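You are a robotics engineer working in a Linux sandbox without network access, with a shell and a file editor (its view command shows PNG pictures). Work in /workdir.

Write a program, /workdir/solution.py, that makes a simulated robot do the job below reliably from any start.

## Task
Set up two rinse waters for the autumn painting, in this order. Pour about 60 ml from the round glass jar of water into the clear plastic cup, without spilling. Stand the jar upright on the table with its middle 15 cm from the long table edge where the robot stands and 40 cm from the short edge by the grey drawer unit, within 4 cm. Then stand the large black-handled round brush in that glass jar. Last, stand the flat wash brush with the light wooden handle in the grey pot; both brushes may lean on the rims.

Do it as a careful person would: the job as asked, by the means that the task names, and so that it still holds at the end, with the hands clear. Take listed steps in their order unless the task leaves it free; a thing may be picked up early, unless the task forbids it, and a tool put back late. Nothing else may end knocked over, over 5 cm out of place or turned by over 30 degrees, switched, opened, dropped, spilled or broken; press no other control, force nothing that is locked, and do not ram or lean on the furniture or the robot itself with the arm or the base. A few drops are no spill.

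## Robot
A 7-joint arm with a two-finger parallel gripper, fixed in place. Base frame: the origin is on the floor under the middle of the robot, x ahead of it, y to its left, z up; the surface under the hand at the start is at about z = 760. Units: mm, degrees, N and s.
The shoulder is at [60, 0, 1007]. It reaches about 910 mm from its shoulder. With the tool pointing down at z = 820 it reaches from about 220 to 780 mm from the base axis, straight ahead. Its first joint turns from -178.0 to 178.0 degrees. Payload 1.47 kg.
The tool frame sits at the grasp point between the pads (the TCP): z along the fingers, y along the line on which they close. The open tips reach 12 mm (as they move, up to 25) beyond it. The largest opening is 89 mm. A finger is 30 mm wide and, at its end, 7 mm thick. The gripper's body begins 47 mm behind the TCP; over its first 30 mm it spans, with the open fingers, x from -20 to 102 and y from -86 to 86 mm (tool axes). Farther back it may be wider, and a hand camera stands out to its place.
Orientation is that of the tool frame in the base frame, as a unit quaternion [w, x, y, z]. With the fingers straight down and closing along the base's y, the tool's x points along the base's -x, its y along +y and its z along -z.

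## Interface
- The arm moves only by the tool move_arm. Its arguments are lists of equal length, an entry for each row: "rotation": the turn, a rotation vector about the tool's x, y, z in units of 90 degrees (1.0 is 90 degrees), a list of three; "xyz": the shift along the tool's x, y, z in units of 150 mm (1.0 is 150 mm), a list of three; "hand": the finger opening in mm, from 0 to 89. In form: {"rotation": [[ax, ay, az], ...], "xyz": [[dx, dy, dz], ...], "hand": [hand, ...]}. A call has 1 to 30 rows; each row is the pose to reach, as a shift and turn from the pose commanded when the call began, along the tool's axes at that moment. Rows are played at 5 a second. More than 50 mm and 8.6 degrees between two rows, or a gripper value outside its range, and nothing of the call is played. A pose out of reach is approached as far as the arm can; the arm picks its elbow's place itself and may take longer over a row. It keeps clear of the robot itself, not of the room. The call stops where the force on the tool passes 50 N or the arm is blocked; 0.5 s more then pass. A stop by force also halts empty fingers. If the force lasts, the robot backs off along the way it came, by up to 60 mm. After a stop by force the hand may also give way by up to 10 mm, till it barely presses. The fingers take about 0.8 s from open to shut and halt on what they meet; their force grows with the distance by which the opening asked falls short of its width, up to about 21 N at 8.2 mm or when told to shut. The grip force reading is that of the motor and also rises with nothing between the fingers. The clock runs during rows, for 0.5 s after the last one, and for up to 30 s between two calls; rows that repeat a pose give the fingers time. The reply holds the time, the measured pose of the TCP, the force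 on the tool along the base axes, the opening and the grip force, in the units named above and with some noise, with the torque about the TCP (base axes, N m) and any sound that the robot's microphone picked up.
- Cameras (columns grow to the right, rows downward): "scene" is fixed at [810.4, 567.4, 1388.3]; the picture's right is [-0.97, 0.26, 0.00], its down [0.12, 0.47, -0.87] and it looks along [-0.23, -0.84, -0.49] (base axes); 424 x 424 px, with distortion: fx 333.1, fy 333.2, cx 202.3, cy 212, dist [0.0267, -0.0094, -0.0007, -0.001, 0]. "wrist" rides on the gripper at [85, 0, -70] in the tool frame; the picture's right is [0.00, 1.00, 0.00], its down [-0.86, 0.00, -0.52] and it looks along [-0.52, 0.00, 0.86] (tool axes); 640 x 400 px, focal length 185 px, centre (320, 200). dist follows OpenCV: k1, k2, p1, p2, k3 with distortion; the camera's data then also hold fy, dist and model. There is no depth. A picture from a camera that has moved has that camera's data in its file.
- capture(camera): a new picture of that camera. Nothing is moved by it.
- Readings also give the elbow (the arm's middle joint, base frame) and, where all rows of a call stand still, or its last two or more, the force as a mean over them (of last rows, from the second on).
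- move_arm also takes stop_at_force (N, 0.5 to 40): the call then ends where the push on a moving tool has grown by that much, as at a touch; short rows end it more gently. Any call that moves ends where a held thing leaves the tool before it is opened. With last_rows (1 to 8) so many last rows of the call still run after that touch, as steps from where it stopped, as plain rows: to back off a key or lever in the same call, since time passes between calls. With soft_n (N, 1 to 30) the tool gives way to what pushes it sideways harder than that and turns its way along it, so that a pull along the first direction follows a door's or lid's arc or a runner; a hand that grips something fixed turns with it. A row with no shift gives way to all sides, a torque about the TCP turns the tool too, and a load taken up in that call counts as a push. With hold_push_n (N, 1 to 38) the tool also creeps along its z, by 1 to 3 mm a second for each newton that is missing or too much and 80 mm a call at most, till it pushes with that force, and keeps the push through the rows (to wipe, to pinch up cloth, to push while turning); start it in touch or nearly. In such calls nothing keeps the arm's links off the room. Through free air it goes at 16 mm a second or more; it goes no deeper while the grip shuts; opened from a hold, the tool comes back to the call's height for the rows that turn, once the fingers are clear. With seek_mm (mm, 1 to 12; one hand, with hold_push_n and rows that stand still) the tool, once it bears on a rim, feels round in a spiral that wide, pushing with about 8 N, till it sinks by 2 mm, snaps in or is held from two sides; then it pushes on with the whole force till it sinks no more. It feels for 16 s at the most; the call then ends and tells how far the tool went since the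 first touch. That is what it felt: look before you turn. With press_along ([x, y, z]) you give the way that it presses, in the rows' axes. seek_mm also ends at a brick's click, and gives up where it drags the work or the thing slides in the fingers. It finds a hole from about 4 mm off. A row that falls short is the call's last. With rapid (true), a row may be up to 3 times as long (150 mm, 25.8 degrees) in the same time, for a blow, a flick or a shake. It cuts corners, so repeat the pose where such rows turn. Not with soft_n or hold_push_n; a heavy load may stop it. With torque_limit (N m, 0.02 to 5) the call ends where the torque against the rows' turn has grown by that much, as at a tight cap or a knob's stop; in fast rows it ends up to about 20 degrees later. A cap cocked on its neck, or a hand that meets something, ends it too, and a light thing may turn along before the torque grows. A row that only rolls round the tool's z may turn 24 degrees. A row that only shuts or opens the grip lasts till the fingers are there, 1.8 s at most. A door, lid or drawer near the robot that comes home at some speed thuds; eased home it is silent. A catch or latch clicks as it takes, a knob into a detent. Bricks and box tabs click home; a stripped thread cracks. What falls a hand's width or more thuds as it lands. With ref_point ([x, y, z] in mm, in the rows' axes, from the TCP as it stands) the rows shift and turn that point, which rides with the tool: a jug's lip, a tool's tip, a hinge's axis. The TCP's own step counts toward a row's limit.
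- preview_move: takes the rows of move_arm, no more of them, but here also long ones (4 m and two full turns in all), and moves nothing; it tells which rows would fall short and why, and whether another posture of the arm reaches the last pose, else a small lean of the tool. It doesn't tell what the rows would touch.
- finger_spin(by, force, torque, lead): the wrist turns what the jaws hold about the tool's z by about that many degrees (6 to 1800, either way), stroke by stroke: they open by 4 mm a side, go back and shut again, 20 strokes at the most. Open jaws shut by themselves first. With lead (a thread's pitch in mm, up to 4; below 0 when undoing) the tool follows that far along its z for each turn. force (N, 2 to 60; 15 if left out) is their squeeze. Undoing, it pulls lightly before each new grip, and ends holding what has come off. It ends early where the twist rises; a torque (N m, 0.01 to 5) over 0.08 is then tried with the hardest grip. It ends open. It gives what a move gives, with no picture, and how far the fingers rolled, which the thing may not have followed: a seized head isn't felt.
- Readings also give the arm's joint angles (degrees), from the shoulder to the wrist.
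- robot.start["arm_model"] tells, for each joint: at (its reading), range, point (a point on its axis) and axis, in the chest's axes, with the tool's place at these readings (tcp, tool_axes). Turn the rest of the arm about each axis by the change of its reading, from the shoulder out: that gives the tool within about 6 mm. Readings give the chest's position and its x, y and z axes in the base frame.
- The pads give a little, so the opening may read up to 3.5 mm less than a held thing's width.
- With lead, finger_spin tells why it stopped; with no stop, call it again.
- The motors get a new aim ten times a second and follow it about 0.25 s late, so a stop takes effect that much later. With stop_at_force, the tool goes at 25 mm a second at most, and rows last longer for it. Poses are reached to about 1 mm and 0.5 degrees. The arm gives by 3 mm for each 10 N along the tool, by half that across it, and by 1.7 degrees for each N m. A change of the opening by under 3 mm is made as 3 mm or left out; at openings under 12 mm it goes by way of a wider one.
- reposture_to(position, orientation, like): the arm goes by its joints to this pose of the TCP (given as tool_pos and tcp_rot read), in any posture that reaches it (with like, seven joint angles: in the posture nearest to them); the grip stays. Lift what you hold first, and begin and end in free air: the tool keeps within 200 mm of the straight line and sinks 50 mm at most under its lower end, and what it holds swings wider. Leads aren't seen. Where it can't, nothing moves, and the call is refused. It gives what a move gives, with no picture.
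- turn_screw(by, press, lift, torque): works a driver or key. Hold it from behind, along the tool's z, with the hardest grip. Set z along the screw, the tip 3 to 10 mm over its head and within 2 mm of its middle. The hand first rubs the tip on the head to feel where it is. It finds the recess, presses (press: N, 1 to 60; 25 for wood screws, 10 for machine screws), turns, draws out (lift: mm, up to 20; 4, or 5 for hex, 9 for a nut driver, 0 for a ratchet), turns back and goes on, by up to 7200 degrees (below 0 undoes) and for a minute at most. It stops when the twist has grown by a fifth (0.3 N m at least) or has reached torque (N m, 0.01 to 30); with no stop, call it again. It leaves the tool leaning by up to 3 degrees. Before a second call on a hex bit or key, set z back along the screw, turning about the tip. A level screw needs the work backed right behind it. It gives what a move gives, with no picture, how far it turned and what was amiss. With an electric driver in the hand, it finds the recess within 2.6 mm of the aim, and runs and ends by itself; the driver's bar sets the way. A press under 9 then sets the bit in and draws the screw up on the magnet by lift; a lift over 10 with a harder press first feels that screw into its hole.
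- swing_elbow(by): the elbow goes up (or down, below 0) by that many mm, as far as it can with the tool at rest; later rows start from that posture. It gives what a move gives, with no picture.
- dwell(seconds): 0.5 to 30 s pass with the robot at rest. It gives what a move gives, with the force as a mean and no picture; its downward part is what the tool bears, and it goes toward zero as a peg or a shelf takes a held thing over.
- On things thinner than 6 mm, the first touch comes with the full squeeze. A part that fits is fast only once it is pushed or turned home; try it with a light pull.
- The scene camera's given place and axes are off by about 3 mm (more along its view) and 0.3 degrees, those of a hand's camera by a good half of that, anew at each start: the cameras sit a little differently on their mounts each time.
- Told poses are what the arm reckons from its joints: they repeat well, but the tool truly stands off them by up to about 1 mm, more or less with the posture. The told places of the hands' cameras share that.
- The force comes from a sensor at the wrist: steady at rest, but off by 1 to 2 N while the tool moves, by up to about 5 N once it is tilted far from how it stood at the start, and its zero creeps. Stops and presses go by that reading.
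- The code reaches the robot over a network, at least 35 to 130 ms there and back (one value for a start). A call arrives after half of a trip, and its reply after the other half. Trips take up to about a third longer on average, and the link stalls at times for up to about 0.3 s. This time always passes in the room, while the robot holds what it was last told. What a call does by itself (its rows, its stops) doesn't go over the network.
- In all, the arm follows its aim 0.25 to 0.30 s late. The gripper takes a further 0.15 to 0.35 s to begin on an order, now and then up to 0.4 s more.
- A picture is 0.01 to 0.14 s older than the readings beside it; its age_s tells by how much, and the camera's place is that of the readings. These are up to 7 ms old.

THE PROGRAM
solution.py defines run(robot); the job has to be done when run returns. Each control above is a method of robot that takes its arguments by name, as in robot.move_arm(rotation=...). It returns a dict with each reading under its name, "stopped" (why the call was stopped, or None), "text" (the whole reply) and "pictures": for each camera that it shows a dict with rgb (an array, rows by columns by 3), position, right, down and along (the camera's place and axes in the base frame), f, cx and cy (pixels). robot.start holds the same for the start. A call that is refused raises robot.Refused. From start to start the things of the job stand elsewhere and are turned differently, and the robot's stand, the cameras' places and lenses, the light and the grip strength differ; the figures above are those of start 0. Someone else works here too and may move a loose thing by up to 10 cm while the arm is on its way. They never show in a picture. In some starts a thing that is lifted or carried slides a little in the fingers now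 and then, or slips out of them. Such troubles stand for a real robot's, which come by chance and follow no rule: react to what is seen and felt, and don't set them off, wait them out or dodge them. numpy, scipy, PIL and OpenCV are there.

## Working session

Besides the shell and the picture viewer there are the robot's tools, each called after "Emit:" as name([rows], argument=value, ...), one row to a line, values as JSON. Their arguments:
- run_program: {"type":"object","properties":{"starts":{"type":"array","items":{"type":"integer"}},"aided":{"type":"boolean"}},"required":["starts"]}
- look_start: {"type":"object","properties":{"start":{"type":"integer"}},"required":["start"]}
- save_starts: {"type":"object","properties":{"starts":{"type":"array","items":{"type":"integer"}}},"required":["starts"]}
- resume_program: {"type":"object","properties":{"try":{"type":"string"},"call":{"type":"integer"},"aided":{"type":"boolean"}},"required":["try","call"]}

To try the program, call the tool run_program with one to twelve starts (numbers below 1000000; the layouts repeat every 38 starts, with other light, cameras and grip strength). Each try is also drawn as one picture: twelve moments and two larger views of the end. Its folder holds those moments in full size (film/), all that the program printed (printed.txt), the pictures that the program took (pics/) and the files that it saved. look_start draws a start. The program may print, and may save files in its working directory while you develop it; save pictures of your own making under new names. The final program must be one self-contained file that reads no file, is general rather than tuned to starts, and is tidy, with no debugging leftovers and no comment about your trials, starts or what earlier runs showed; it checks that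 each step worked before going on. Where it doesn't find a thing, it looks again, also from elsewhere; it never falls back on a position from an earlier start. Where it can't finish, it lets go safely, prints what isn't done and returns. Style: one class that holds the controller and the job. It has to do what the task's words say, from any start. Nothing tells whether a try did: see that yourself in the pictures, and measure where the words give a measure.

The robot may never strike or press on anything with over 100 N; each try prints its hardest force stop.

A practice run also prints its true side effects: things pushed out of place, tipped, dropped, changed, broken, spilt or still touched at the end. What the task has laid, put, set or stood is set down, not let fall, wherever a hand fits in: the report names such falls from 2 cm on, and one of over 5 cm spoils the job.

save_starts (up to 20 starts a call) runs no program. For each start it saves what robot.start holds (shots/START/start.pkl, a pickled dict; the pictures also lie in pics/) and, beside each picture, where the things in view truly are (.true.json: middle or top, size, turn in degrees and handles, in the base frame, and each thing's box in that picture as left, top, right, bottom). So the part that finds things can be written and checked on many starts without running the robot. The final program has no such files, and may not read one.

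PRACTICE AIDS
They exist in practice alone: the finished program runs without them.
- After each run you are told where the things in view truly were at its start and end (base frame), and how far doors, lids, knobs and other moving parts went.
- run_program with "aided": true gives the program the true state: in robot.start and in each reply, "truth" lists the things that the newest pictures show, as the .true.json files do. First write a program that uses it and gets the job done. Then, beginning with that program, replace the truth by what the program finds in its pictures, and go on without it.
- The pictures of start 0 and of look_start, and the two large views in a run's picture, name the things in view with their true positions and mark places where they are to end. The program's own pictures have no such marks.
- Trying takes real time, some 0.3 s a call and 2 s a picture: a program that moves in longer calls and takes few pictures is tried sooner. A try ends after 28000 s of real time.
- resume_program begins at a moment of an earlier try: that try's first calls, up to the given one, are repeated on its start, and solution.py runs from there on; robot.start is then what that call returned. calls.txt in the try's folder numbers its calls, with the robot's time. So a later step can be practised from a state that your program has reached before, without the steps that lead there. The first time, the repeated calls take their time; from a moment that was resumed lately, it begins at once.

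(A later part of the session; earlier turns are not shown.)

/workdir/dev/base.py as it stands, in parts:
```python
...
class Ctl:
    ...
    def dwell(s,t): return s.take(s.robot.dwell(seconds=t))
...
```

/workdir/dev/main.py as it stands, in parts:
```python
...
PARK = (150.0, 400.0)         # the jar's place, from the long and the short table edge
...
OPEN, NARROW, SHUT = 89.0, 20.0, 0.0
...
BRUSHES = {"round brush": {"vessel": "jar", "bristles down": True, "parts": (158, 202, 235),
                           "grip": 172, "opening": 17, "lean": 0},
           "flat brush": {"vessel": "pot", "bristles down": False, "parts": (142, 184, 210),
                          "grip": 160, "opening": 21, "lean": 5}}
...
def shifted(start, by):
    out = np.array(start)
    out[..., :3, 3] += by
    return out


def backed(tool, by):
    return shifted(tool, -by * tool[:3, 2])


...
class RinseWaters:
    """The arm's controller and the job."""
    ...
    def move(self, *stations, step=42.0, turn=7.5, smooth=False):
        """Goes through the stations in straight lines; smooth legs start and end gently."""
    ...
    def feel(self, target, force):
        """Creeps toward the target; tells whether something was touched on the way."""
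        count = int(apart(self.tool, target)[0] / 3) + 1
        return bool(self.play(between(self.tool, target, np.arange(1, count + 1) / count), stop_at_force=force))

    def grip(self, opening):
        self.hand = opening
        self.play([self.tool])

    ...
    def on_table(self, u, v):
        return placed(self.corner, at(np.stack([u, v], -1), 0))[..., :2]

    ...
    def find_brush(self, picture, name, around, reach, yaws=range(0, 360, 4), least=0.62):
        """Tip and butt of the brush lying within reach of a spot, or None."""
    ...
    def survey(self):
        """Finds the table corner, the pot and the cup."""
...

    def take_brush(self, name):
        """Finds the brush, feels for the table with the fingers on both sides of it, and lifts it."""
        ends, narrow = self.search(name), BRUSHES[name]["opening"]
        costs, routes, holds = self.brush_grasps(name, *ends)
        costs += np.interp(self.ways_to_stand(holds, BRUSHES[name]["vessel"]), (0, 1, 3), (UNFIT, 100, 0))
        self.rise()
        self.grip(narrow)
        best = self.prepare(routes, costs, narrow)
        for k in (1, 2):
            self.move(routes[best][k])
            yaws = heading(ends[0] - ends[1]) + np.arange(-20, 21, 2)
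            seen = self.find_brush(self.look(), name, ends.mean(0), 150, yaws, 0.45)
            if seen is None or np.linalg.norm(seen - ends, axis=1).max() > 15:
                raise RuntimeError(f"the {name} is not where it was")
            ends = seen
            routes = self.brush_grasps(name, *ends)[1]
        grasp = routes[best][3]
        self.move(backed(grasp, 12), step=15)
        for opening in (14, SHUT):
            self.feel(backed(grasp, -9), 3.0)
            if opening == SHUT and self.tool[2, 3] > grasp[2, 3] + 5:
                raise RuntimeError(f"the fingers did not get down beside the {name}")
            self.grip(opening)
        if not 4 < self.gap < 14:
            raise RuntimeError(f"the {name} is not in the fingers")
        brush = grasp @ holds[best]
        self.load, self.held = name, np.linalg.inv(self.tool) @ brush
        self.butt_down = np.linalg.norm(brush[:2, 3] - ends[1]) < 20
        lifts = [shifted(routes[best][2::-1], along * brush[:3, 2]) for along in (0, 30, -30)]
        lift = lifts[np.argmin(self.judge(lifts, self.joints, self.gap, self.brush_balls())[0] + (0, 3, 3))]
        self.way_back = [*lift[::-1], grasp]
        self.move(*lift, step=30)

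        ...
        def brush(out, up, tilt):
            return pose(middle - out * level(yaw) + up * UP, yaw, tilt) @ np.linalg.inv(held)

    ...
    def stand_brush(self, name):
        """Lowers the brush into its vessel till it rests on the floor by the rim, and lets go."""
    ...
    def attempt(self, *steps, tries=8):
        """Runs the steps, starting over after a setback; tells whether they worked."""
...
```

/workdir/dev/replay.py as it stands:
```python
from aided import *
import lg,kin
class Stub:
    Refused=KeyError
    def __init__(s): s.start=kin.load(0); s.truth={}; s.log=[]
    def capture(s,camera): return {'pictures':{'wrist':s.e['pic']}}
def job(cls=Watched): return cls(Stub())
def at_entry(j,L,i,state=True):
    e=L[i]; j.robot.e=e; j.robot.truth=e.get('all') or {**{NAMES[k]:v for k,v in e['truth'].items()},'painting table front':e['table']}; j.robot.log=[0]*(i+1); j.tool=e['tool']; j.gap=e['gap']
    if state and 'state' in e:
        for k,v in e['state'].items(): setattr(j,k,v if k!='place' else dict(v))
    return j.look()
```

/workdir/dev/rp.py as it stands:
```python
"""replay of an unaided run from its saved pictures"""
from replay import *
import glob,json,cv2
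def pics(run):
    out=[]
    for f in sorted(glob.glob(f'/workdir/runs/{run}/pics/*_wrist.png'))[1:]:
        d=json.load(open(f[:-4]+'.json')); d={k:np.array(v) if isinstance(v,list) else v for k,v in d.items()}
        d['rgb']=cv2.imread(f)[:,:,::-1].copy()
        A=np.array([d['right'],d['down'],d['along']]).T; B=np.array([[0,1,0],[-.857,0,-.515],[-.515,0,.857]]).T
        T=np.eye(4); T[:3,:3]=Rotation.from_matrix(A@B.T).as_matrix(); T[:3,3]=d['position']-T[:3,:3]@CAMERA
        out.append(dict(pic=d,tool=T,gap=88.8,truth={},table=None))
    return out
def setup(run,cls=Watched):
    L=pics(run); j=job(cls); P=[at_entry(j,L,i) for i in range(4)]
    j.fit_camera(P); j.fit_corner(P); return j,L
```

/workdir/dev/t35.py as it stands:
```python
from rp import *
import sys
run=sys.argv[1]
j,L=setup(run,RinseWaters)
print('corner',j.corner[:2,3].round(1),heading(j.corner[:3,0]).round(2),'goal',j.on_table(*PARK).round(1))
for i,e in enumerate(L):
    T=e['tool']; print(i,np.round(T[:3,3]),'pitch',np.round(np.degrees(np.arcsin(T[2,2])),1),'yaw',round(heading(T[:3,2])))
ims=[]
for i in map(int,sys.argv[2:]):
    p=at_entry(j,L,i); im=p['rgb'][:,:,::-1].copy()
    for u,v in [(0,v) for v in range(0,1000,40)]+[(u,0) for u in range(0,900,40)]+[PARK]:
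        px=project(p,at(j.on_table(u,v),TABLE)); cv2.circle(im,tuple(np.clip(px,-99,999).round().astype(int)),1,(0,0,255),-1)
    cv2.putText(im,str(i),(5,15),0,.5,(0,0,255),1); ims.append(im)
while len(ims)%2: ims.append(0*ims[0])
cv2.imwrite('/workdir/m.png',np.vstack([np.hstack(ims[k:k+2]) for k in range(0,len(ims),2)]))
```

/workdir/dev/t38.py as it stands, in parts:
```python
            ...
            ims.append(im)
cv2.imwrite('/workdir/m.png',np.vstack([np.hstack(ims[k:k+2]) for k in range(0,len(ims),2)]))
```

Emit:
run_program(starts=[622136,860988,882691,904396,769099,782780,796499,810218,823937,837619,851338,865057])

```text
start 622136: the program ran to its end; ended at 243 s after 132 calls; force stops 0; side effects: none; picture: runs/041_start622136/film.png
truly, at the start (base frame, mm): glass water jar middle [943.0, 16.0, 808.0], turned 151.0 degrees; clear plastic cup middle [377.0, -277.0, 808.0], turned -123.0 degrees; painting table front top [325.0, 80.0, 760.0], turned -90.0 degrees; large round brush middle [517.0, -75.0, 766.0], turned 82.0 degrees; flat wash brush middle [580.0, -650.0, 766.0], turned 86.0 degrees; grey brush pot middle [328.0, -712.0, 820.0], turned 7.0 degrees; autumn painting middle [648.0, 197.0, 898.0], turned -90.0 degrees; easel frame middle [654.0, 184.0, 887.0], turned to 33.2 degrees (shut 33.0, open 60.0); grey drawing board middle [678.0, 251.0, 908.0], turned -90.0 degrees
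truly, at the end (base frame, mm): glass water jar middle [344.0, -409.0, 808.0], turned 146.0 degrees; clear plastic cup middle [377.0, -277.0, 808.0], turned -123.0 degrees; painting table front top [325.0, 80.0, 760.0], turned -90.0 degrees; large round brush middle [322.0, -431.0, 865.0], turned 45.0 degrees; flat wash brush middle [348.0, -708.0, 854.0], turned -2.0 degrees; grey brush pot middle [328.0, -712.0, 820.0], turned 7.0 degrees; colour swatch panel middle [520.0, -440.0, 762.0], turned -93.0 degrees
truly, parts that move: easel frame turns from 33 (shut) to 60 (open) degrees: 33.2 at the start, 33.2 to 33.2 on the way, 33.2 at the end; easel top clamp slides from 0 (shut) to 85 (open) mm: -0 at the start, -0 to -0 on the way, -0 at the end; easel prop turns from 0 (shut) to -30 (open) degrees: 0.2 at the start, 0.2 to 0.2 on the way, 0.2 at the end; water spray bottle trigger turns from 0 (shut) to 20 (open) degrees: -0 at the start, -0 to -0 on the way, -0 at the end; dial turns from 0 (shut) to 355 (open) degrees: 0 at the start, 0 to 0 on the way, 0 at the end
Setback: the jar left the fingers
Done, with about 58 ml in the cup.

start 860988: the program ran to its end; ended at 226 s after 110 calls; force stops 0; side effects: none; picture: runs/041_start860988/film.png
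truly, at the start (base frame, mm): glass water jar middle [887.0, -157.0, 808.0], turned 130.0 degrees; clear plastic cup middle [341.0, 143.0, 808.0], turned 109.0 degrees; painting table front top [325.0, 230.0, 760.0], turned -90.0 degrees; large round brush middle [517.0, 75.0, 766.0], turned 82.0 degrees; flat wash brush middle [581.0, -538.0, 766.0], turned -81.0 degrees; grey brush pot middle [342.0, -580.0, 820.0], turned -105.0 degrees; autumn painting middle [648.0, 347.0, 898.0], turned -90.0 degrees; easel frame middle [654.0, 334.0, 887.0], turned to 33.2 degrees (shut 33.0, open 60.0)
truly, at the end (base frame, mm): glass water jar middle [341.0, -260.0, 808.0], turned -145.0 degrees; clear plastic cup middle [341.0, 143.0, 808.0], turned 109.0 degrees; painting table front top [325.0, 230.0, 760.0], turned -90.0 degrees; large round brush middle [314.0, -277.0, 865.0], turned 32.0 degrees; flat wash brush middle [364.0, -581.0, 855.0], turned 180.0 degrees; grey brush pot middle [342.0, -580.0, 820.0], turned -105.0 degrees; colour swatch panel middle [520.0, -290.0, 762.0], turned -93.0 degrees
truly, parts that move: easel frame turns from 33 (shut) to 60 (open) degrees: 33.2 at the start, 33.2 to 33.2 on the way, 33.2 at the end; water spray bottle trigger turns from 0 (shut) to 20 (open) degrees: -0 at the start, -0 to -0 on the way, -0 at the end; dial turns from 0 (shut) to 355 (open) degrees: 0 at the start, 0 to 0 on the way, 0 at the end
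Done, with about 58 ml in the cup.

start 882691: the program ran to its end; ended at 421 s after 214 calls; force stops 0; side effects: none; picture: runs/041_start882691/film.png
truly, at the start (base frame, mm): glass water jar middle [785.0, -19.0, 808.0], turned 37.0 degrees; clear plastic cup middle [337.0, 218.0, 808.0], turned 9.0 degrees; painting table front top [325.0, 380.0, 760.0], turned -90.0 degrees; large round brush middle [517.0, 225.0, 766.0], turned 82.0 degrees; flat wash brush middle [532.0, -499.0, 766.0], turned -179.0 degrees; grey brush pot middle [289.0, -404.0, 820.0], turned -101.0 degrees; rigger brush middle [490.0, -350.0, 763.0], turned 88.0 degrees; fine round brush middle [535.0, -350.0, 763.0], turned 93.0 degrees; water spray bottle trigger middle [710.0, -401.0, 940.0], turned to -0.0 degrees (shut 0.0, open 20.0)
truly, at the end (base frame, mm): glass water jar middle [340.0, -111.0, 808.0], turned 174.0 degrees; clear plastic cup middle [337.0, 218.0, 808.0], turned 9.0 degrees; painting table front top [325.0, 380.0, 760.0], turned -90.0 degrees; large round brush middle [340.0, -80.0, 865.0], turned -89.0 degrees; flat wash brush middle [303.0, -389.0, 854.0], turned 46.0 degrees; grey brush pot middle [289.0, -404.0, 820.0], turned -101.0 degrees; colour swatch panel middle [520.0, -140.0, 762.0], turned -93.0 degrees
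truly, parts that move: water spray bottle trigger turns from 0 (shut) to 20 (open) degrees: -0 at the start, -0 to -0 on the way, -0 at the end; easel frame turns from 33 (shut) to 60 (open) degrees: 33.2 at the start, 33.2 to 33.2 on the way, 33.2 at the end; dial turns from 0 (shut) to 355 (open) degrees: 0 at the start, 0 to 0 on the way, 0 at the end; top studio unit drawer slides from 0 (shut) to 475 (open) mm: 0 at the start, 0 to 0 on the way, 0 at the end
Setback: the jar left the fingers
Setback: the round brush left the fingers
Setback: the fingers did not get down beside the round brush
Setback: the fingers did not get down beside the round brush
Setback: the fingers did not get down beside the round brush
Setback: the fingers did not get down beside the round brush
Done, with about 61 ml in the cup.

start 904396: the program ran to its end; ended at 225 s after 111 calls; force stops 0; side effects: none; picture: runs/041_start904396/film.png
truly, at the start (base frame, mm): glass water jar middle [935.0, 84.0, 808.0], turned 120.0 degrees; clear plastic cup middle [235.0, 218.0, 808.0], turned -24.0 degrees; painting table front top [325.0, 580.0, 760.0], turned -90.0 degrees; large round brush middle [517.0, 425.0, 766.0], turned 82.0 degrees; flat wash brush middle [577.0, -139.0, 766.0], turned -86.0 degrees; grey brush pot middle [408.0, -142.0, 820.0], turned -90.0 degrees; colour swatch panel middle [520.0, 60.0, 762.0], turned -93.0 degrees
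truly, at the end (base frame, mm): glass water jar middle [340.0, 90.0, 808.0], turned 12.0 degrees; clear plastic cup middle [235.0, 218.0, 808.0], turned -24.0 degrees; painting table front top [325.0, 580.0, 760.0], turned -90.0 degrees; large round brush middle [340.0, 59.0, 865.0], turned 90.0 degrees; flat wash brush middle [399.0, -160.0, 854.0], turned -118.0 degrees; grey brush pot middle [408.0, -142.0, 820.0], turned -90.0 degrees; colour swatch panel middle [520.0, 60.0, 762.0], turned -93.0 degrees
truly, parts that move: water spray bottle trigger turns from 0 (shut) to 20 (open) degrees: -0 at the start, -0 to -0 on the way, -0 at the end; easel frame turns from 33 (shut) to 60 (open) degrees: 33.2 at the start, 33.2 to 33.2 on the way, 33.2 at the end; easel prop turns from 0 (shut) to -30 (open) degrees: 0.2 at the start, 0.2 to 0.2 on the way, 0.2 at the end; easel top clamp slides from 0 (shut) to 85 (open) mm: -0 at the start, -0 to -0 on the way, -0 at the end; dial turns from 0 (shut) to 355 (open) degrees: 0 at the start, 0 to 0 on the way, 0 at the end
Done, with about 65 ml in the cup.

start 769099: the program ran to its end; ended at 243 s after 111 calls; force stops 0; side effects: none; picture: runs/041_start769099/film.png
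truly, at the start (base frame, mm): glass water jar middle [949.0, -8.0, 808.0], turned -118.0 degrees; clear plastic cup middle [397.0, 128.0, 808.0], turned 130.0 degrees; painting table front top [325.0, 480.0, 760.0], turned -90.0 degrees; large round brush middle [517.0, 325.0, 766.0], turned 82.0 degrees; flat wash brush middle [442.0, -309.0, 766.0], turned -90.0 degrees; grey brush pot middle [356.0, -257.0, 820.0], turned 107.0 degrees; water spray bottle trigger middle [710.0, -301.0, 940.0], turned to -0.0 degrees (shut 0.0, open 20.0); rigger brush middle [490.0, -250.0, 763.0], turned 88.0 degrees; fine round brush middle [535.0, -250.0, 763.0], turned 93.0 degrees; colour swatch panel middle [520.0, -40.0, 762.0], turned -93.0 degrees
truly, at the end (base frame, mm): glass water jar middle [342.0, -9.0, 808.0], turned 41.0 degrees; clear plastic cup middle [397.0, 128.0, 808.0], turned 130.0 degrees; painting table front top [325.0, 480.0, 760.0], turned -90.0 degrees; large round brush middle [327.0, -37.0, 865.0], turned 63.0 degrees; flat wash brush middle [343.0, -274.0, 854.0], turned -119.0 degrees; grey brush pot middle [356.0, -257.0, 820.0], turned 107.0 degrees; colour swatch panel middle [520.0, -40.0, 762.0], turned -93.0 degrees
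truly, parts that move: water spray bottle trigger turns from 0 (shut) to 20 (open) degrees: -0 at the start, -0 to -0 on the way, -0 at the end; dial turns from 0 (shut) to 355 (open) degrees: 0 at the start, 0 to 0 on the way, 0 at the end; easel frame turns from 33 (shut) to 60 (open) degrees: 33.2 at the start, 33.2 to 33.2 on the way, 33.2 at the end; easel top clamp slides from 0 (shut) to 85 (open) mm: -0 at the start, -0 to -0 on the way, -0 at the end
Done, with about 61 ml in the cup.

start 782780: the program ran to its end; ended at 223 s after 110 calls; force stops 0; side effects: none; picture: runs/041_start782780/film.png
truly, at the start (base frame, mm): glass water jar middle [937.0, 50.0, 808.0], turned 138.0 degrees; clear plastic cup middle [348.0, 177.0, 808.0], turned 134.0 degrees; painting table front top [325.0, 380.0, 760.0], turned -90.0 degrees; large round brush middle [517.0, 225.0, 766.0], turned 82.0 degrees; flat wash brush middle [607.0, -328.0, 766.0], turned -84.0 degrees; grey brush pot middle [278.0, -299.0, 820.0], turned 155.0 degrees; colour swatch panel middle [520.0, -140.0, 762.0], turned -93.0 degrees
truly, at the end (base frame, mm): glass water jar middle [341.0, -108.0, 808.0], turned -114.0 degrees; clear plastic cup middle [348.0, 177.0, 808.0], turned 134.0 degrees; painting table front top [325.0, 380.0, 760.0], turned -90.0 degrees; large round brush middle [318.0, -130.0, 865.0], turned 43.0 degrees; flat wash brush middle [258.0, -303.0, 854.0], turned -165.0 degrees; grey brush pot middle [278.0, -299.0, 820.0], turned 155.0 degrees; colour swatch panel middle [520.0, -140.0, 762.0], turned -93.0 degrees; rigger brush middle [490.0, -350.0, 763.0], turned 88.0 degrees; fine round brush middle [535.0, -350.0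, 763.0], turned 93.0 degrees
truly, parts that move: water spray bottle trigger turns from 0 (shut) to 20 (open) degrees: -0 at the start, -0 to -0 on the way, -0 at the end; easel frame turns from 33 (shut) to 60 (open) degrees: 33.2 at the start, 33.2 to 33.2 on the way, 33.2 at the end; easel top clamp slides from 0 (shut) to 85 (open) mm: -0 at the start, -0 to -0 on the way, -0 at the end; easel prop turns from 0 (shut) to -30 (open) degrees: 0.2 at the start, 0.2 to 0.2 on the way, 0.2 at the end; dial turns from 0 (shut) to 355 (open) degrees: 0 at the start, 0 to 0 on the way, 0 at the end
Done, with about 59 ml in the cup.

start 796499: the program ran to its end; ended at 250 s after 121 calls; force stops 0; side effects: none; picture: runs/041_start796499/film.png
truly, at the start (base frame, mm): glass water jar middle [750.0, -14.0, 808.0], turned 14.0 degrees; clear plastic cup middle [277.0, 79.0, 808.0], turned -95.0 degrees; painting table front top [325.0, 380.0, 760.0], turned -90.0 degrees; large round brush middle [517.0, 225.0, 766.0], turned 82.0 degrees; flat wash brush middle [603.0, -409.0, 766.0], turned -102.0 degrees; grey brush pot middle [286.0, -311.0, 820.0], turned -149.0 degrees; colour swatch panel middle [520.0, -140.0, 762.0], turned -93.0 degrees; rigger brush middle [490.0, -350.0, 763.0], turned 88.0 degrees; water spray bottle trigger middle [709.0, -401.0, 940.0], turned to -0.0 degrees (shut 0.0, open 20.0); fine round brush middle [535.0, -350.0, 763.0], turned 93.0 degrees; blue wash dish middle [690.0, -150.0, 781.0], turned -90.0 degrees
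truly, at the end (base frame, mm): glass water jar middle [341.0, -111.0, 808.0], turned -107.0 degrees; clear plastic cup middle [277.0, 79.0, 808.0], turned -95.0 degrees; painting table front top [325.0, 380.0, 760.0], turned -90.0 degrees; large round brush middle [320.0, -134.0, 865.0], turned 45.0 degrees; flat wash brush middle [269.0, -322.0, 854.0], turned -151.0 degrees; grey brush pot middle [286.0, -311.0, 820.0], turned -149.0 degrees; colour swatch panel middle [520.0, -140.0, 762.0], turned -93.0 degrees; rigger brush middle [490.0, -350.0, 763.0], turned 88.0 degrees; fine round brush middle [535.0, -350.0, 763.0], turned 93.0 degrees
truly, parts that move: water spray bottle trigger turns from 0 (shut) to 20 (open) degrees: -0 at the start, -0 to -0 on the way, -0 at the end; easel frame turns from 33 (shut) to 60 (open) degrees: 33.2 at the start, 33.2 to 33.2 on the way, 33.2 at the end; easel top clamp slides from 0 (shut) to 85 (open) mm: -0 at the start, -0 to -0 on the way, -0 at the end; dial turns from 0 (shut) to 355 (open) degrees: 0 at the start, 0 to 0 on the way, 0 at the end
Setback: the round brush is not where it was
Done, with about 61 ml in the cup.

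start 810218: the program ran to its end; ended at 228 s after 109 calls; force stops 0; side effects: none; picture: runs/041_start810218/film.png
truly, at the start (base frame, mm): glass water jar middle [930.0, -58.0, 808.0], turned 40.0 degrees; clear plastic cup middle [336.0, -30.0, 808.0], turned 14.0 degrees; painting table front top [325.0, 280.0, 760.0], turned -90.0 degrees; large round brush middle [517.0, 125.0, 766.0], turned 82.0 degrees; flat wash brush middle [595.0, -445.0, 766.0], turned 103.0 degrees; grey brush pot middle [257.0, -430.0, 820.0], turned 59.0 degrees
truly, at the end (base frame, mm): glass water jar middle [340.0, -211.0, 808.0], turned 140.0 degrees; clear plastic cup middle [336.0, -30.0, 808.0], turned 14.0 degrees; painting table front top [325.0, 280.0, 760.0], turned -90.0 degrees; large round brush middle [316.0, -232.0, 865.0], turned 45.0 degrees; flat wash brush middle [240.0, -442.0, 854.0], turned -150.0 degrees; grey brush pot middle [257.0, -430.0, 820.0], turned 59.0 degrees; colour swatch panel middle [520.0, -240.0, 762.0], turned -93.0 degrees; rigger brush middle [490.0, -450.0, 763.0], turned 88.0 degrees; fine round brush middle [535.0, -450.0, 763.0], turned 93.0 degrees
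truly, parts that move: water spray bottle trigger turns from 0 (shut) to 20 (open) degrees: -0 at the start, -0 to -0 on the way, -0 at the end; easel frame turns from 33 (shut) to 60 (open) degrees: 33.2 at the start, 33.2 to 33.2 on the way, 33.2 at the end; dial turns from 0 (shut) to 355 (open) degrees: 0 at the start, 0 to 0 on the way, 0 at the end
Done, with about 63 ml in the cup.

start 823937: the program ran to its end; ended at 244 s after 119 calls; force stops 0; side effects: none; picture: runs/041_start823937/film.png
truly, at the start (base frame, mm): glass water jar middle [746.0, -211.0, 808.0], turned -21.0 degrees; clear plastic cup middle [392.0, -125.0, 808.0], turned -127.0 degrees; painting table front top [325.0, 180.0, 760.0], turned -90.0 degrees; large round brush middle [517.0, 25.0, 766.0], turned 82.0 degrees; flat wash brush middle [580.0, -550.0, 766.0], turned 86.0 degrees; grey brush pot middle [333.0, -539.0, 820.0], turned 106.0 degrees
truly, at the end (base frame, mm): glass water jar middle [341.0, -309.0, 808.0], turned -163.0 degrees; clear plastic cup middle [392.0, -125.0, 808.0], turned -127.0 degrees; painting table front top [325.0, 180.0, 760.0], turned -90.0 degrees; large round brush middle [314.0, -324.0, 866.0], turned 31.0 degrees; flat wash brush middle [353.0, -535.0, 854.0], turned 15.0 degrees; grey brush pot middle [333.0, -539.0, 820.0], turned 105.0 degrees; colour swatch panel middle [520.0, -340.0, 762.0], turned -93.0 degrees
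truly, parts that move: water spray bottle trigger turns from 0 (shut) to 20 (open) degrees: -0 at the start, -0 to -0 on the way, -0 at the end; easel frame turns from 33 (shut) to 60 (open) degrees: 33.2 at the start, 33.2 to 33.2 on the way, 33.2 at the end; easel top clamp slides from 0 (shut) to 85 (open) mm: -0 at the start, -0 to -0 on the way, -0 at the end; easel prop turns from 0 (shut) to -30 (open) degrees: 0.2 at the start, 0.2 to 0.2 on the way, 0.2 at the end; dial turns from 0 (shut) to 355 (open) degrees: 0 at the start, 0 to 0 on the way, 0 at the end
Setback: the round brush is not where it was
Done, with about 61 ml in the cup.

start 837619: the program ran to its end; ended at 252 s after 119 calls; force stops 0; side effects: none; picture: runs/041_start837619/film.png
truly, at the start (base frame, mm): glass water jar middle [943.0, 20.0, 808.0], turned -38.0 degrees; clear plastic cup middle [248.0, -101.0, 808.0], turned -18.0 degrees; painting table front top [325.0, 180.0, 760.0], turned -90.0 degrees; large round brush middle [517.0, 25.0, 766.0], turned 82.0 degrees; flat wash brush middle [603.0, -462.0, 766.0], turned 92.0 degrees; grey brush pot middle [316.0, -486.0, 820.0], turned -174.0 degrees
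truly, at the end (base frame, mm): glass water jar middle [341.0, -308.0, 808.0], turned -144.0 degrees; clear plastic cup middle [248.0, -101.0, 808.0], turned -18.0 degrees; painting table front top [325.0, 180.0, 760.0], turned -90.0 degrees; large round brush middle [314.0, -325.0, 865.0], turned 32.0 degrees; flat wash brush middle [298.0, -499.0, 854.0], turned -135.0 degrees; grey brush pot middle [316.0, -489.0, 820.0], turned -177.0 degrees; colour swatch panel middle [520.0, -340.0, 762.0], turned -93.0 degrees
truly, parts that move: easel top clamp slides from 0 (shut) to 85 (open) mm: -0 at the start, -0 to -0 on the way, -0 at the end; easel frame turns from 33 (shut) to 60 (open) degrees: 33.2 at the start, 33.2 to 33.2 on the way, 33.2 at the end; easel prop turns from 0 (shut) to -30 (open) degrees: 0.2 at the start, 0.2 to 0.2 on the way, 0.2 at the end; water spray bottle trigger turns from 0 (shut) to 20 (open) degrees: -0 at the start, -0 to -0 on the way, -0 at the end; dial turns from 0 (shut) to 355 (open) degrees: 0 at the start, 0 to 0 on the way, 0 at the end
Done, with about 59 ml in the cup.

start 851338: the program ran to its end; ended at 229 s after 112 calls; force stops 0; side effects: none; picture: runs/041_start851338/film.png
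truly, at the start (base frame, mm): glass water jar middle [709.0, -230.0, 808.0], turned 55.0 degrees; clear plastic cup middle [382.0, -65.0, 808.0], turned 13.0 degrees; painting table front top [325.0, 180.0, 760.0], turned -90.0 degrees; large round brush middle [517.0, 25.0, 766.0], turned 82.0 degrees; flat wash brush middle [580.0, -550.0, 766.0], turned 86.0 degrees; grey brush pot middle [343.0, -570.0, 820.0], turned -148.0 degrees; colour swatch panel middle [520.0, -340.0, 762.0], turned -93.0 degrees; blue wash dish middle [690.0, -350.0, 781.0], turned -90.0 degrees; mixing tray middle [682.0, -3.0, 771.0], turned -91.0 degrees; paint palette middle [688.0, -6.0, 771.0], turned -91.0 degrees
truly, at the end (base frame, mm): glass water jar middle [342.0, -307.0, 808.0], turned -21.0 degrees; clear plastic cup middle [382.0, -65.0, 808.0], turned 13.0 degrees; painting table front top [325.0, 180.0, 760.0], turned -90.0 degrees; large round brush middle [325.0, -334.0, 865.0], turned 60.0 degrees; flat wash brush middle [363.0, -572.0, 854.0], turned 0.0 degrees; grey brush pot middle [343.0, -570.0, 820.0], turned -148.0 degrees; colour swatch panel middle [520.0, -340.0, 762.0], turned -93.0 degrees
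truly, parts that move: water spray bottle trigger turns from 0 (shut) to 20 (open) degrees: -0 at the start, -0 to -0 on the way, -0 at the end; easel frame turns from 33 (shut) to 60 (open) degrees: 33.2 at the start, 33.2 to 33.2 on the way, 33.2 at the end; easel prop turns from 0 (shut) to -30 (open) degrees: 0.2 at the start, 0.2 to 0.2 on the way, 0.2 at the end; dial turns from 0 (shut) to 355 (open) degrees: 0 at the start, 0 to 0 on the way, 0 at the end
Done, with about 61 ml in the cup.

start 865057: the program ran to its end; ended at 221 s after 107 calls; force stops 0; side effects: none; picture: runs/041_start865057/film.png
truly, at the start (base frame, mm): glass water jar middle [935.0, -128.0, 808.0], turned 81.0 degrees; clear plastic cup middle [295.0, 150.0, 808.0], turned -172.0 degrees; painting table front top [325.0, 230.0, 760.0], turned -90.0 degrees; large round brush middle [517.0, 75.0, 766.0], turned 82.0 degrees; flat wash brush middle [443.0, -403.0, 766.0], turned 95.0 degrees; grey brush pot middle [269.0, -555.0, 820.0], turned 6.0 degrees; colour swatch panel middle [520.0, -290.0, 762.0], turned -93.0 degrees
truly, at the end (base frame, mm): glass water jar middle [343.0, -258.0, 808.0], turned 140.0 degrees; clear plastic cup middle [295.0, 150.0, 808.0], turned -172.0 degrees; painting table front top [325.0, 230.0, 760.0], turned -90.0 degrees; large round brush middle [319.0, -279.0, 866.0], turned 45.0 degrees; flat wash brush middle [252.0, -569.0, 854.0], turned -136.0 degrees; grey brush pot middle [268.0, -556.0, 820.0], turned 6.0 degrees; colour swatch panel middle [520.0, -290.0, 762.0], turned -93.0 degrees
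truly, parts that move: water spray bottle trigger turns from 0 (shut) to 20 (open) degrees: -0 at the start, -0 to -0 on the way, -0 at the end; easel frame turns from 33 (shut) to 60 (open) degrees: 33.2 at the start, 33.2 to 33.2 on the way, 33.2 at the end; easel top clamp slides from 0 (shut) to 85 (open) mm: -0 at the start, -0 to -0 on the way, -0 at the end
Done, with about 58 ml in the cup.
```

```bash
cd /workdir/dev; python3 t35.py 041_start882691 0 | awk '{printf "%s | ", $0} END{print ""}' | fold -w 230
```

```text
corner [ 190.5 -510.2] -0.03 goal [ 340.7 -110.3] | 0 [ 327. -414. 1123.] pitch -89.8 yaw -30 | 1 [ 400. -150. 1151.] pitch -65.1 yaw -25 | 2 [ 242. -311. 1077.] pitch -66.9 yaw 0 | 3 [ 234.  189. 1077.] pitch -67.1 yaw -25 | 4 [ 
635.   50. 1062.] pitch -49.2 yaw 0 | 5 [682.  18. 912.] pitch -28.0 yaw -19 | 6 [733.  -0. 870.] pitch -28.1 yaw -20 | 7 [781. -17. 840.] pitch -28.1 yaw -20 | 8 [781. -18. 818.] pitch -28.2 yaw -20 | 9 [ 567.  -18. 1063.] pitch 
-48.9 yaw 0 | 10 [679.  16. 912.] pitch -28.0 yaw -20 | 11 [731.  -0. 871.] pitch -28.1 yaw -20 | 12 [779. -18. 840.] pitch -28.1 yaw -20 | 13 [780. -19. 819.] pitch -28.0 yaw -20 | 14 [375. 179. 953.] pitch -28.0 yaw 136 | 15 [38
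7. 171. 962.] pitch -78.2 yaw 135 | 16 [386. 170. 913.] pitch -78.1 yaw 135 | 17 [386. 170. 913.] pitch -78.2 yaw 133 | 18 [386. 170. 913.] pitch -78.1 yaw 136 | 19 [ 344. -115.  956.] pitch -27.9 yaw 120 | 20 [ 344. -115.  956.] 
pitch -28.0 yaw 120 | 21 [ 374. -168.  993.] pitch -29.8 yaw 120 | 22 [ 392.  235. 1027.] pitch -66.9 yaw -25 | 23 [511. 173. 911.] pitch -89.5 yaw -94 | 24 [510. 173. 816.] pitch -89.7 yaw -120 | 25 [ 400.  171. 1028.] pitch -67.
0 yaw 0 | 26 [514. 153. 911.] pitch -89.6 yaw -75 | 27 [513. 154. 816.] pitch -89.5 yaw -74 | 28 [ 488.  102. 1027.] pitch -67.1 yaw 75 | 29 [514. 145. 912.] pitch -83.9 yaw 84 | 30 [512. 145. 817.] pitch -84.1 yaw 88 | 31 [ 447. 
 123. 1028.] pitch -67.1 yaw 51 | 32 [513. 151. 911.] pitch -89.5 yaw -136 | 33 [513. 152. 816.] pitch -89.6 yaw -51 | 34 [ 420.  251. 1028.] pitch -66.9 yaw -25 | 35 [513. 143. 912.] pitch -84.4 yaw 87 | 36 [513. 147. 817.] pitch
 -84.4 yaw 86 | 37 [ 408.  258. 1096.] pitch -67.1 yaw -26 | 38 [512. 152. 911.] pitch -89.6 yaw -110 | 39 [515. 154. 817.] pitch -89.8 yaw 172 | 40 [ 266. -134. 1029.] pitch -61.9 yaw 90 | 41 [ 343.  -73. 1049.] pitch -17.8 yaw 9
0 | 42 [343. -66. 938.] pitch -27.9 yaw 90 | 43 [ 251. -153. 1176.] pitch -72.2 yaw 24 | 44 [ 413. -339. 1027.] pitch -67.5 yaw 0 | 45 [ 460. -487.  912.] pitch -85.2 yaw 2 | 46 [ 472. -499.  817.] pitch -84.9 yaw -3 | 47 [ 215. -
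374. 1050.] pitch -67.3 yaw 45 | 48 [ 325. -368. 1059.] pitch -27.9 yaw 45 | 49 [ 320. -372.  927.] pitch -38.4 yaw 44 | 50 [ 199. -402. 1106.] pitch -72.2 yaw 0 | 51 [ 245. -113. 1106.] pitch -72.3 yaw -1 | 
```

View /workdir/runs/041_start882691/film.png

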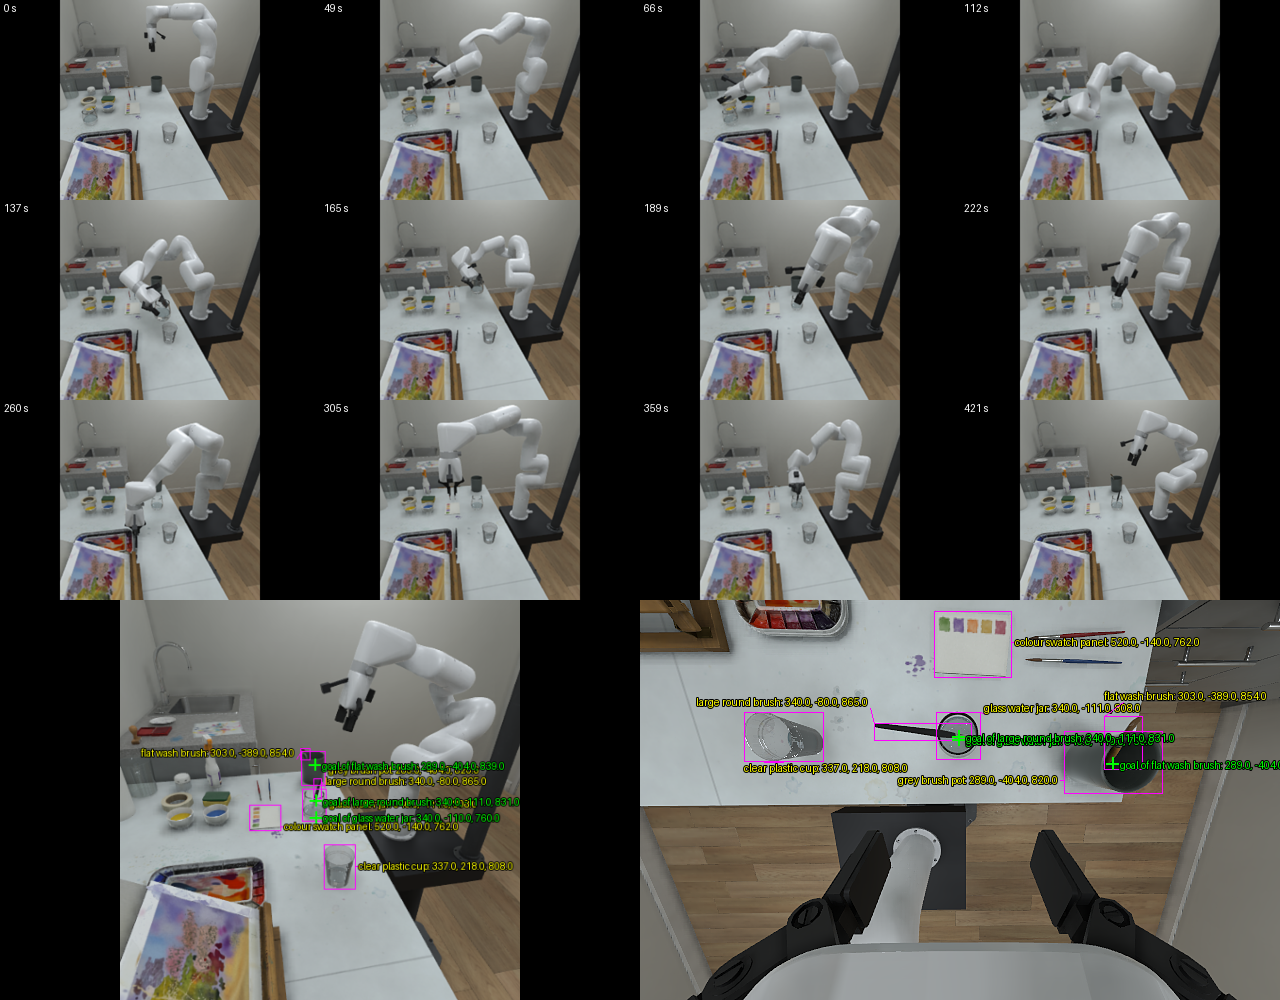

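```bash
cd /workdir/dev; cat > t45.py <<'EOF'
from rp import *
import sys
run=sys.argv[1]; name=sys.argv[2]
j,L=setup(run,RinseWaters)
ims=[]
for i in map(int,sys.argv[3:]):
    L[i]['gap']=BRUSHES[name]['opening']
    p=at_entry(j,L,i); im=p['rgb'][:,:,::-1].copy()
    e=j.find_brush(p,name,j.tool[:2,3],150,range(0,360,2),.45); print(i,np.round(j.tool[:3,3],1),None if e is None else np.round(e,1).tolist())
    im=cv2.resize(im[40:280,200:440],None,fx=2,fy=2,interpolation=cv2.INTER_CUBIC)
    cv2.putText(im,str(i),(5,15),0,.5,(0,0,255),1); ims.append(im)
while len(ims)%3: ims.append(0*ims[0])
cv2.imwrite('/workdir/m.png',np.vstack([np.hstack(ims[k:k+3]) for k in range(0,len(ims),3)]))
EOF
python3 t45.py 041_start882691 "round brush" 24 27 30 33 36 39; sed -n '85,170p' ../runs/041_start882691/calls.txt | tr '\n' ';'
```

```text
24 [509.9 173.4 816.3] [[533.3, 341.4], [502.2, 108.5]]
27 [512.6 153.7 815.7] [[524.5, 323.5], [508.2, 89.1]]
30 [512.5 145.5 817.4] [[524.8, 323.1], [508.1, 88.7]]
33 [512.8 152.4 816.1] [[525.2, 322.8], [508.9, 88.4]]
36 [513.  147.2 817.5] [[525.4, 323.3], [509.0, 88.9]]
39 [514.5 154.1 817. ] [[525.0, 321.9], [509.1, 87.5]]
85 204.3 s move_arm;86 205.7 s move_arm;87 207.7 s move_arm;88 209.1 s move_arm;89 210.6 s move_arm;90 211.8 s move_arm;91 213.6 s move_arm;92 216.8 s reposture_to;93 216.9 s capture;94 221.7 s move_arm;95 223.4 s move_arm;96 226.9 s move_arm;97 228.3 s move_arm;98 228.4 s capture;99 229.9 s move_arm;100 230.0 s capture;101 231.4 s move_arm;102 232.4 s move_arm;103 233.8 s move_arm;104 234.9 s move_arm;105 236.3 s move_arm;106 238.3 s move_arm;107 240.3 s move_arm;108 242.0 s move_arm;109 242.1 s capture;110 246.6 s move_arm;111 248.2 s move_arm;112 250.8 s move_arm;113 253.1 s move_arm;114 253.1 s capture;115 254.7 s move_arm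;116 254.8 s capture;117 256.2 s move_arm;118 257.2 s move_arm;119 258.6 s move_arm;120 259.6 s move_arm;121 261.1 s move_arm;122 263.0 s move_arm;123 264.9 s move_arm;124 266.9 s move_arm;125 267.0 s capture;126 271.7 s move_arm;127 273.3 s move_arm;128 275.7 s move_arm;129 277.1 s move_arm;130 277.2 s capture;131 278.8 s move_arm;132 279.0 s capture;133 280.5 s move_arm;134 281.5 s move_arm;135 282.9 s move_arm;136 283.9 s move_arm;137 285.4 s move_arm;138 287.2 s move_arm;139 289.0 s move_arm;140 293.1 s move_arm;141 293.1 s capture;142 298.2 s move_arm;143 300.2 s move_arm;144 305.1 s move_arm;145 306.5 s move_arm;146 306.6 s capture;147 308.3 s move_arm;148 308.3 s capture;149 310.6 s move_arm;150 311.5 s move_arm;151 312.9 s move_arm;152 314.0 s move_arm;153 315.4 s move_arm;154 317.2 s move_arm;155 318.9 s move_arm;156 322.7 s move_arm;157 322.8 s capture;158 328.0 s move_arm;159 332.2 s move_arm;160 333.8 s move_arm;161 333.8 s capture;162 336.2 s move_arm;163 336.3 s capture;164 337.7 s move_arm;165 338.8 s move_arm;166 340.1 s move_arm;167 342.1 s move_arm;168 343.3 s move_arm;169 346.3 s move_arm;170 352.3 s move_arm;
```

View /workdir/m.png

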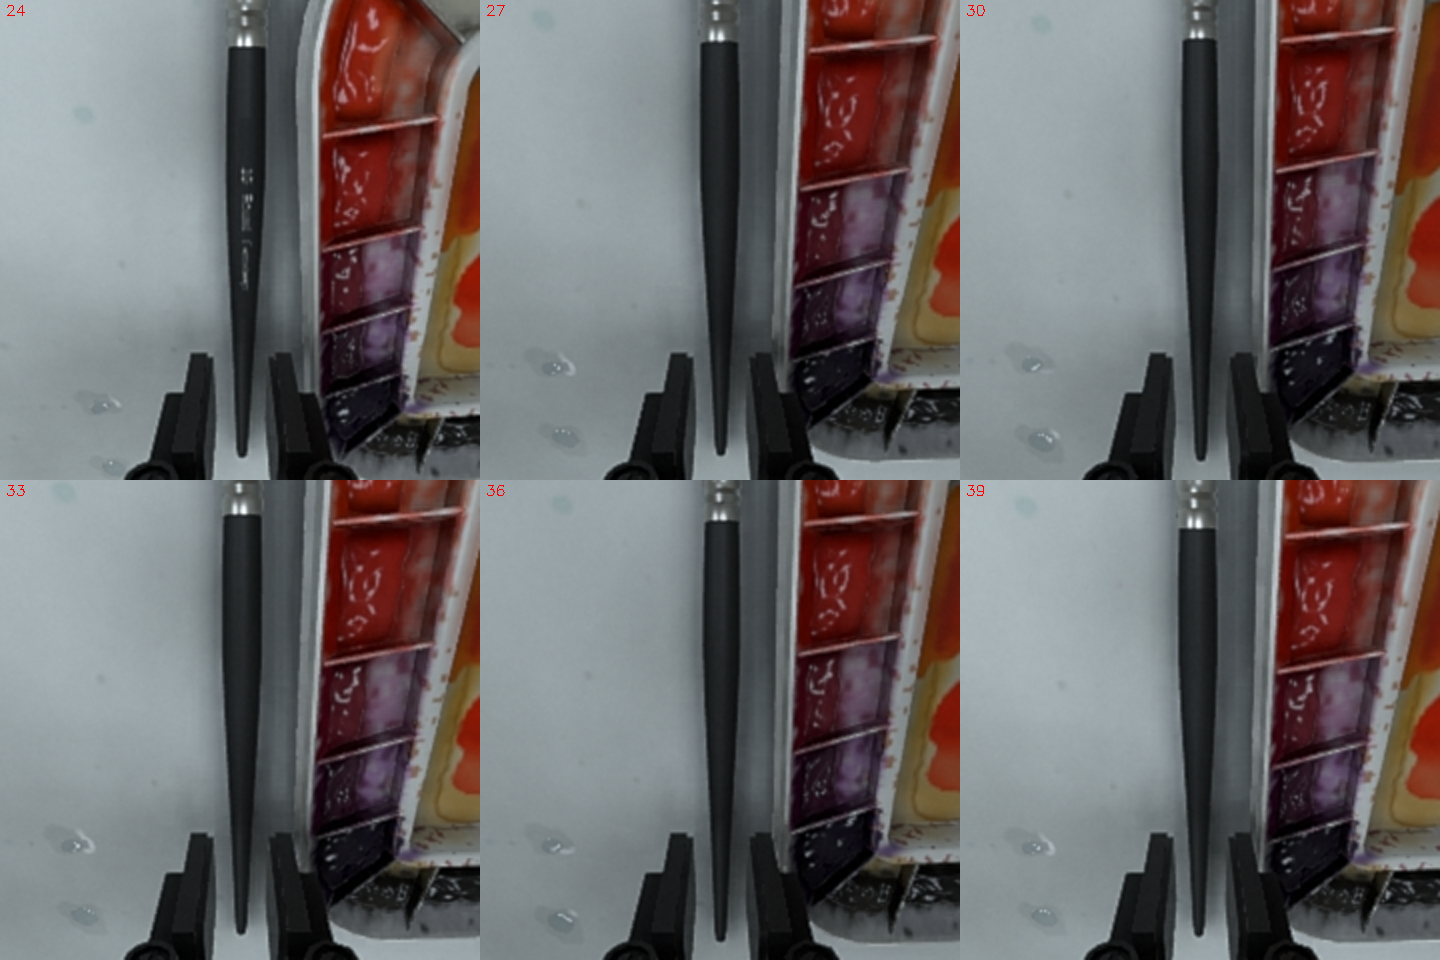

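```bash
cd /workdir; sed '/^def run(robot):/,$d' dev/main.py > solution.py; cat >> solution.py <<'EOF'
def run(robot):
    j = RinseWaters(robot)
    j.hand = 17
    top = j.tool.copy()
    print("start", np.round(top[:3, 3], 1), "y axis", np.round(top[:3, 1], 2), j.gap)
    away = -np.sign(top[0, 1]) * top[:3, 1]
    for opening in (17, 14):
        for shift in (0, 1.5, 3, -1.5):
            j.hand = opening
            j.move(shifted(backed(top, 8), shift * away))
            j.move(shifted(top, shift * away))
            j.feel(backed(shifted(top, shift * away), -21), 3.0)
            r = robot.dwell(seconds=0.5)
            print(opening, shift, r["tool_pos"], r["contact_force"], r["wrist_torque"], r["finger_gap"])
            j.move(shifted(backed(top, 8), shift * away))
EOF
```

```text
(no output)
```

Emit:
resume_program(try="041_start882691", call=117)

```text
start 882691: the program ran to its end; ended at 298 s after 40 calls; force stops 0; side effects: none; picture: runs/042_start882691/film.png
truly, at the start (base frame, mm): glass water jar middle [785.0, -19.0, 808.0], turned 37.0 degrees; clear plastic cup middle [337.0, 218.0, 808.0], turned 9.0 degrees; painting table front top [325.0, 380.0, 760.0], turned -90.0 degrees; large round brush middle [517.0, 225.0, 766.0], turned 82.0 degrees; flat wash brush middle [532.0, -499.0, 766.0], turned -179.0 degrees; grey brush pot middle [289.0, -404.0, 820.0], turned -101.0 degrees; rigger brush middle [490.0, -350.0, 763.0], turned 88.0 degrees; fine round brush middle [535.0, -350.0, 763.0], turned 93.0 degrees; water spray bottle trigger middle [710.0, -401.0, 940.0], turned to -0.0 degrees (shut 0.0, open 20.0)
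truly, at the end (base frame, mm): glass water jar middle [340.0, -111.0, 808.0], turned 174.0 degrees; clear plastic cup middle [337.0, 218.0, 808.0], turned 9.0 degrees; painting table front top [325.0, 380.0, 760.0], turned -90.0 degrees; large round brush middle [516.0, 207.0, 766.0], turned 85.0 degrees; flat wash brush middle [532.0, -499.0, 766.0], turned -179.0 degrees; grey brush pot middle [289.0, -404.0, 820.0], turned -101.0 degrees; mixing tray middle [685.0, 197.0, 771.0], turned -91.0 degrees; paint palette middle [691.0, 195.0, 771.0], turned -91.0 degrees; blue wash dish middle [690.0, -150.0, 781.0], turned -90.0 degrees; table easel middle [680.0, 475.0, 784.0], turned -90.0 degrees; easel frame middle [654.0, 484.0, 887.0], turned to 33.2 degrees (shut 33.0, open 60.0); autumn painting middle [648.0, 497.0, 898.0], turned -90.0 degrees; yellow wash dish middle [810.0, -150.0, 781.0], turned -90.0 degrees; grey drawing board middle [678.0, 551.0, 908.0], turned -90.0 degrees
truly, parts that move: water spray bottle trigger turns from 0 (shut) to 20 (open) degrees: -0 at the start, -0 to -0 on the way, -0 at the end; easel frame turns from 33 (shut) to 60 (open) degrees: 33.2 at the start, 33.2 to 33.2 on the way, 33.2 at the end; easel prop turns from 0 (shut) to -30 (open) degrees: 0.2 at the start, 0.2 to 0.2 on the way, 0.2 at the end
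start [512.1 148.8 799.4] y axis [ 1.   -0.07  0.01] 17.2
17 0 [512.3, 148.8, 799.3] [-0.3, 0.0, 0.0] [0.02, -0.04, 0.0] 17.2
17 1.5 [511.0, 149.9, 786.8] [0.2, 0.2, 0.2] [-0.03, 0.03, 0.0] 17.2
17 3 [509.8, 149.6, 786.7] [-0.1, -0.5, 0.2] [0.06, -0.02, 0.01] 17.2
17 -1.5 [513.5, 148.8, 799.3] [-0.1, -0.6, 0.0] [0.05, -0.03, 0.0] 17.2
14 0 [512.8, 150.3, 786.7] [-0.1, -0.2, -0.2] [0.01, 0.0, 0.01] 14.3
14 1.5 [510.3, 150.8, 786.9] [-0.1, 0.0, 0.1] [-0.01, -0.02, 0.0] 14.3
14 3 [509.4, 150.3, 786.9] [-0.1, -0.1, 0.1] [0.03, -0.02, 0.0] 14.3
14 -1.5 [514.6, 148.6, 799.2] [-0.1, 0.0, -0.1] [0.01, -0.02, 0.01] 14.3
```

```bash
cd /workdir; cp dev/main.py solution.py
```

```text
(no output)
```

```bash
cd /workdir/dev; cp main.py main_041.py; python3 - <<'EOF'
s=open('main.py').read()
def rep(a,b,n=1):
    global s
    assert s.count(a)==n,(a,s.count(a))
    s=s.replace(a,b)
rep('''    def take_brush(self, name):
        """Finds the brush, feels for the table with the fingers on both sides of it, and lifts it."""
''','''    def straddle(self, route):
        """Feels for the table with a finger on each side of a brush; gives the route as it was taken.

        Where a finger lands on something next to the brush, it tries a little to either side."""
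        for aside in (0, -2.5, 2.5, -4.5, 4.5):
            taken = shifted(route, aside * route[-1][:3, 1])
            self.move(backed(taken[-1], 16), step=15)
            self.feel(backed(taken[-1], -9), 3.0)
            if self.tool[2, 3] < taken[-1, 2, 3] + 5:
                return taken
        raise RuntimeError("the fingers did not get down beside the brush")

    def take_brush(self, name):
        """Finds the brush, grips it and lifts it."""
''')
rep('''        grasp = routes[best][3]
        self.move(backed(grasp, 12), step=15)
        for opening in (14, SHUT):
            self.feel(backed(grasp, -9), 3.0)
            if opening == SHUT and self.tool[2, 3] > grasp[2, 3] + 5:
                raise RuntimeError(f"the fingers did not get down beside the {name}")
            self.grip(opening)
''','''        *approach, grasp = self.straddle(routes[best])
        self.grip(14)
        self.feel(backed(grasp, -9), 3.0)
        self.grip(SHUT)
''')
rep('''shifted(routes[best][2::-1], along * brush[:3, 2])''','''shifted(approach[::-1], along * brush[:3, 2])''')
open('main.py','w').write(s)
EOF
grep -n "def take_brush" -A32 main.py
cd ..; sed '/^def run(robot):/,$d' dev/main.py > solution.py; cat >> solution.py <<'EOF'
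def run(robot):
    j = RinseWaters(robot)
    feel = j.feel
    def told(*a):
        r = feel(*a); print("feel", np.round(j.tool[:3, 3], 1), j.gap); return r
    j.feel = told
    j.survey()
    j.place["jar"] = j.on_table(*PARK)
    print(j.attempt(lambda: j.stand_brush("round brush")))
EOF
```

```text
1160:    def take_brush(self, name):
1161-        """Finds the brush, grips it and lifts it."""
1162-        ends, narrow = self.search(name), BRUSHES[name]["opening"]
1163-        costs, routes, holds = self.brush_grasps(name, *ends)
1164-        costs += np.interp(self.ways_to_stand(holds, BRUSHES[name]["vessel"]), (0, 1, 3), (UNFIT, 100, 0))
1165-        self.rise()
1166-        self.grip(narrow)
1167-        best = self.prepare(routes, costs, narrow)
1168-        for k in (1, 2):
1169-            self.move(routes[best][k])
1170-            yaws = heading(ends[0] - ends[1]) + np.arange(-20, 21, 2)
1171-            seen = self.find_brush(self.look(), name, ends.mean(0), 150, yaws, 0.45)
1172-            if seen is None or np.linalg.norm(seen - ends, axis=1).max() > 15:
1173-                raise RuntimeError(f"the {name} is not where it was")
1174-            ends = seen
1175-            routes = self.brush_grasps(name, *ends)[1]
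1176-        *approach, grasp = self.straddle(routes[best])
1177-        self.grip(14)
1178-        self.feel(backed(grasp, -9), 3.0)
1179-        self.grip(SHUT)
1180-        if not 4 < self.gap < 14:
1181-            raise RuntimeError(f"the {name} is not in the fingers")
1182-        brush = grasp @ holds[best]
1183-        self.load, self.held = name, np.linalg.inv(self.tool) @ brush
1184-        self.butt_down = np.linalg.norm(brush[:2, 3] - ends[1]) < 20
1185-        lifts = [shifted(approach[::-1], along * brush[:3, 2]) for along in (0, 30, -30)]
1186-        lift = lifts[np.argmin(self.judge(lifts, self.joints, self.gap, self.brush_balls())[0] + (0, 3, 3))]
1187-        self.way_back = [*lift[::-1], grasp]
1188-        self.move(*lift, step=30)
1189-
1190-    def brush_balls(self):
1191-        return [(*placed(self.held, (0, 0, along)), 7) for along in (0, 45, 90, BRUSHES[self.load]["parts"][2])]
1192-
```

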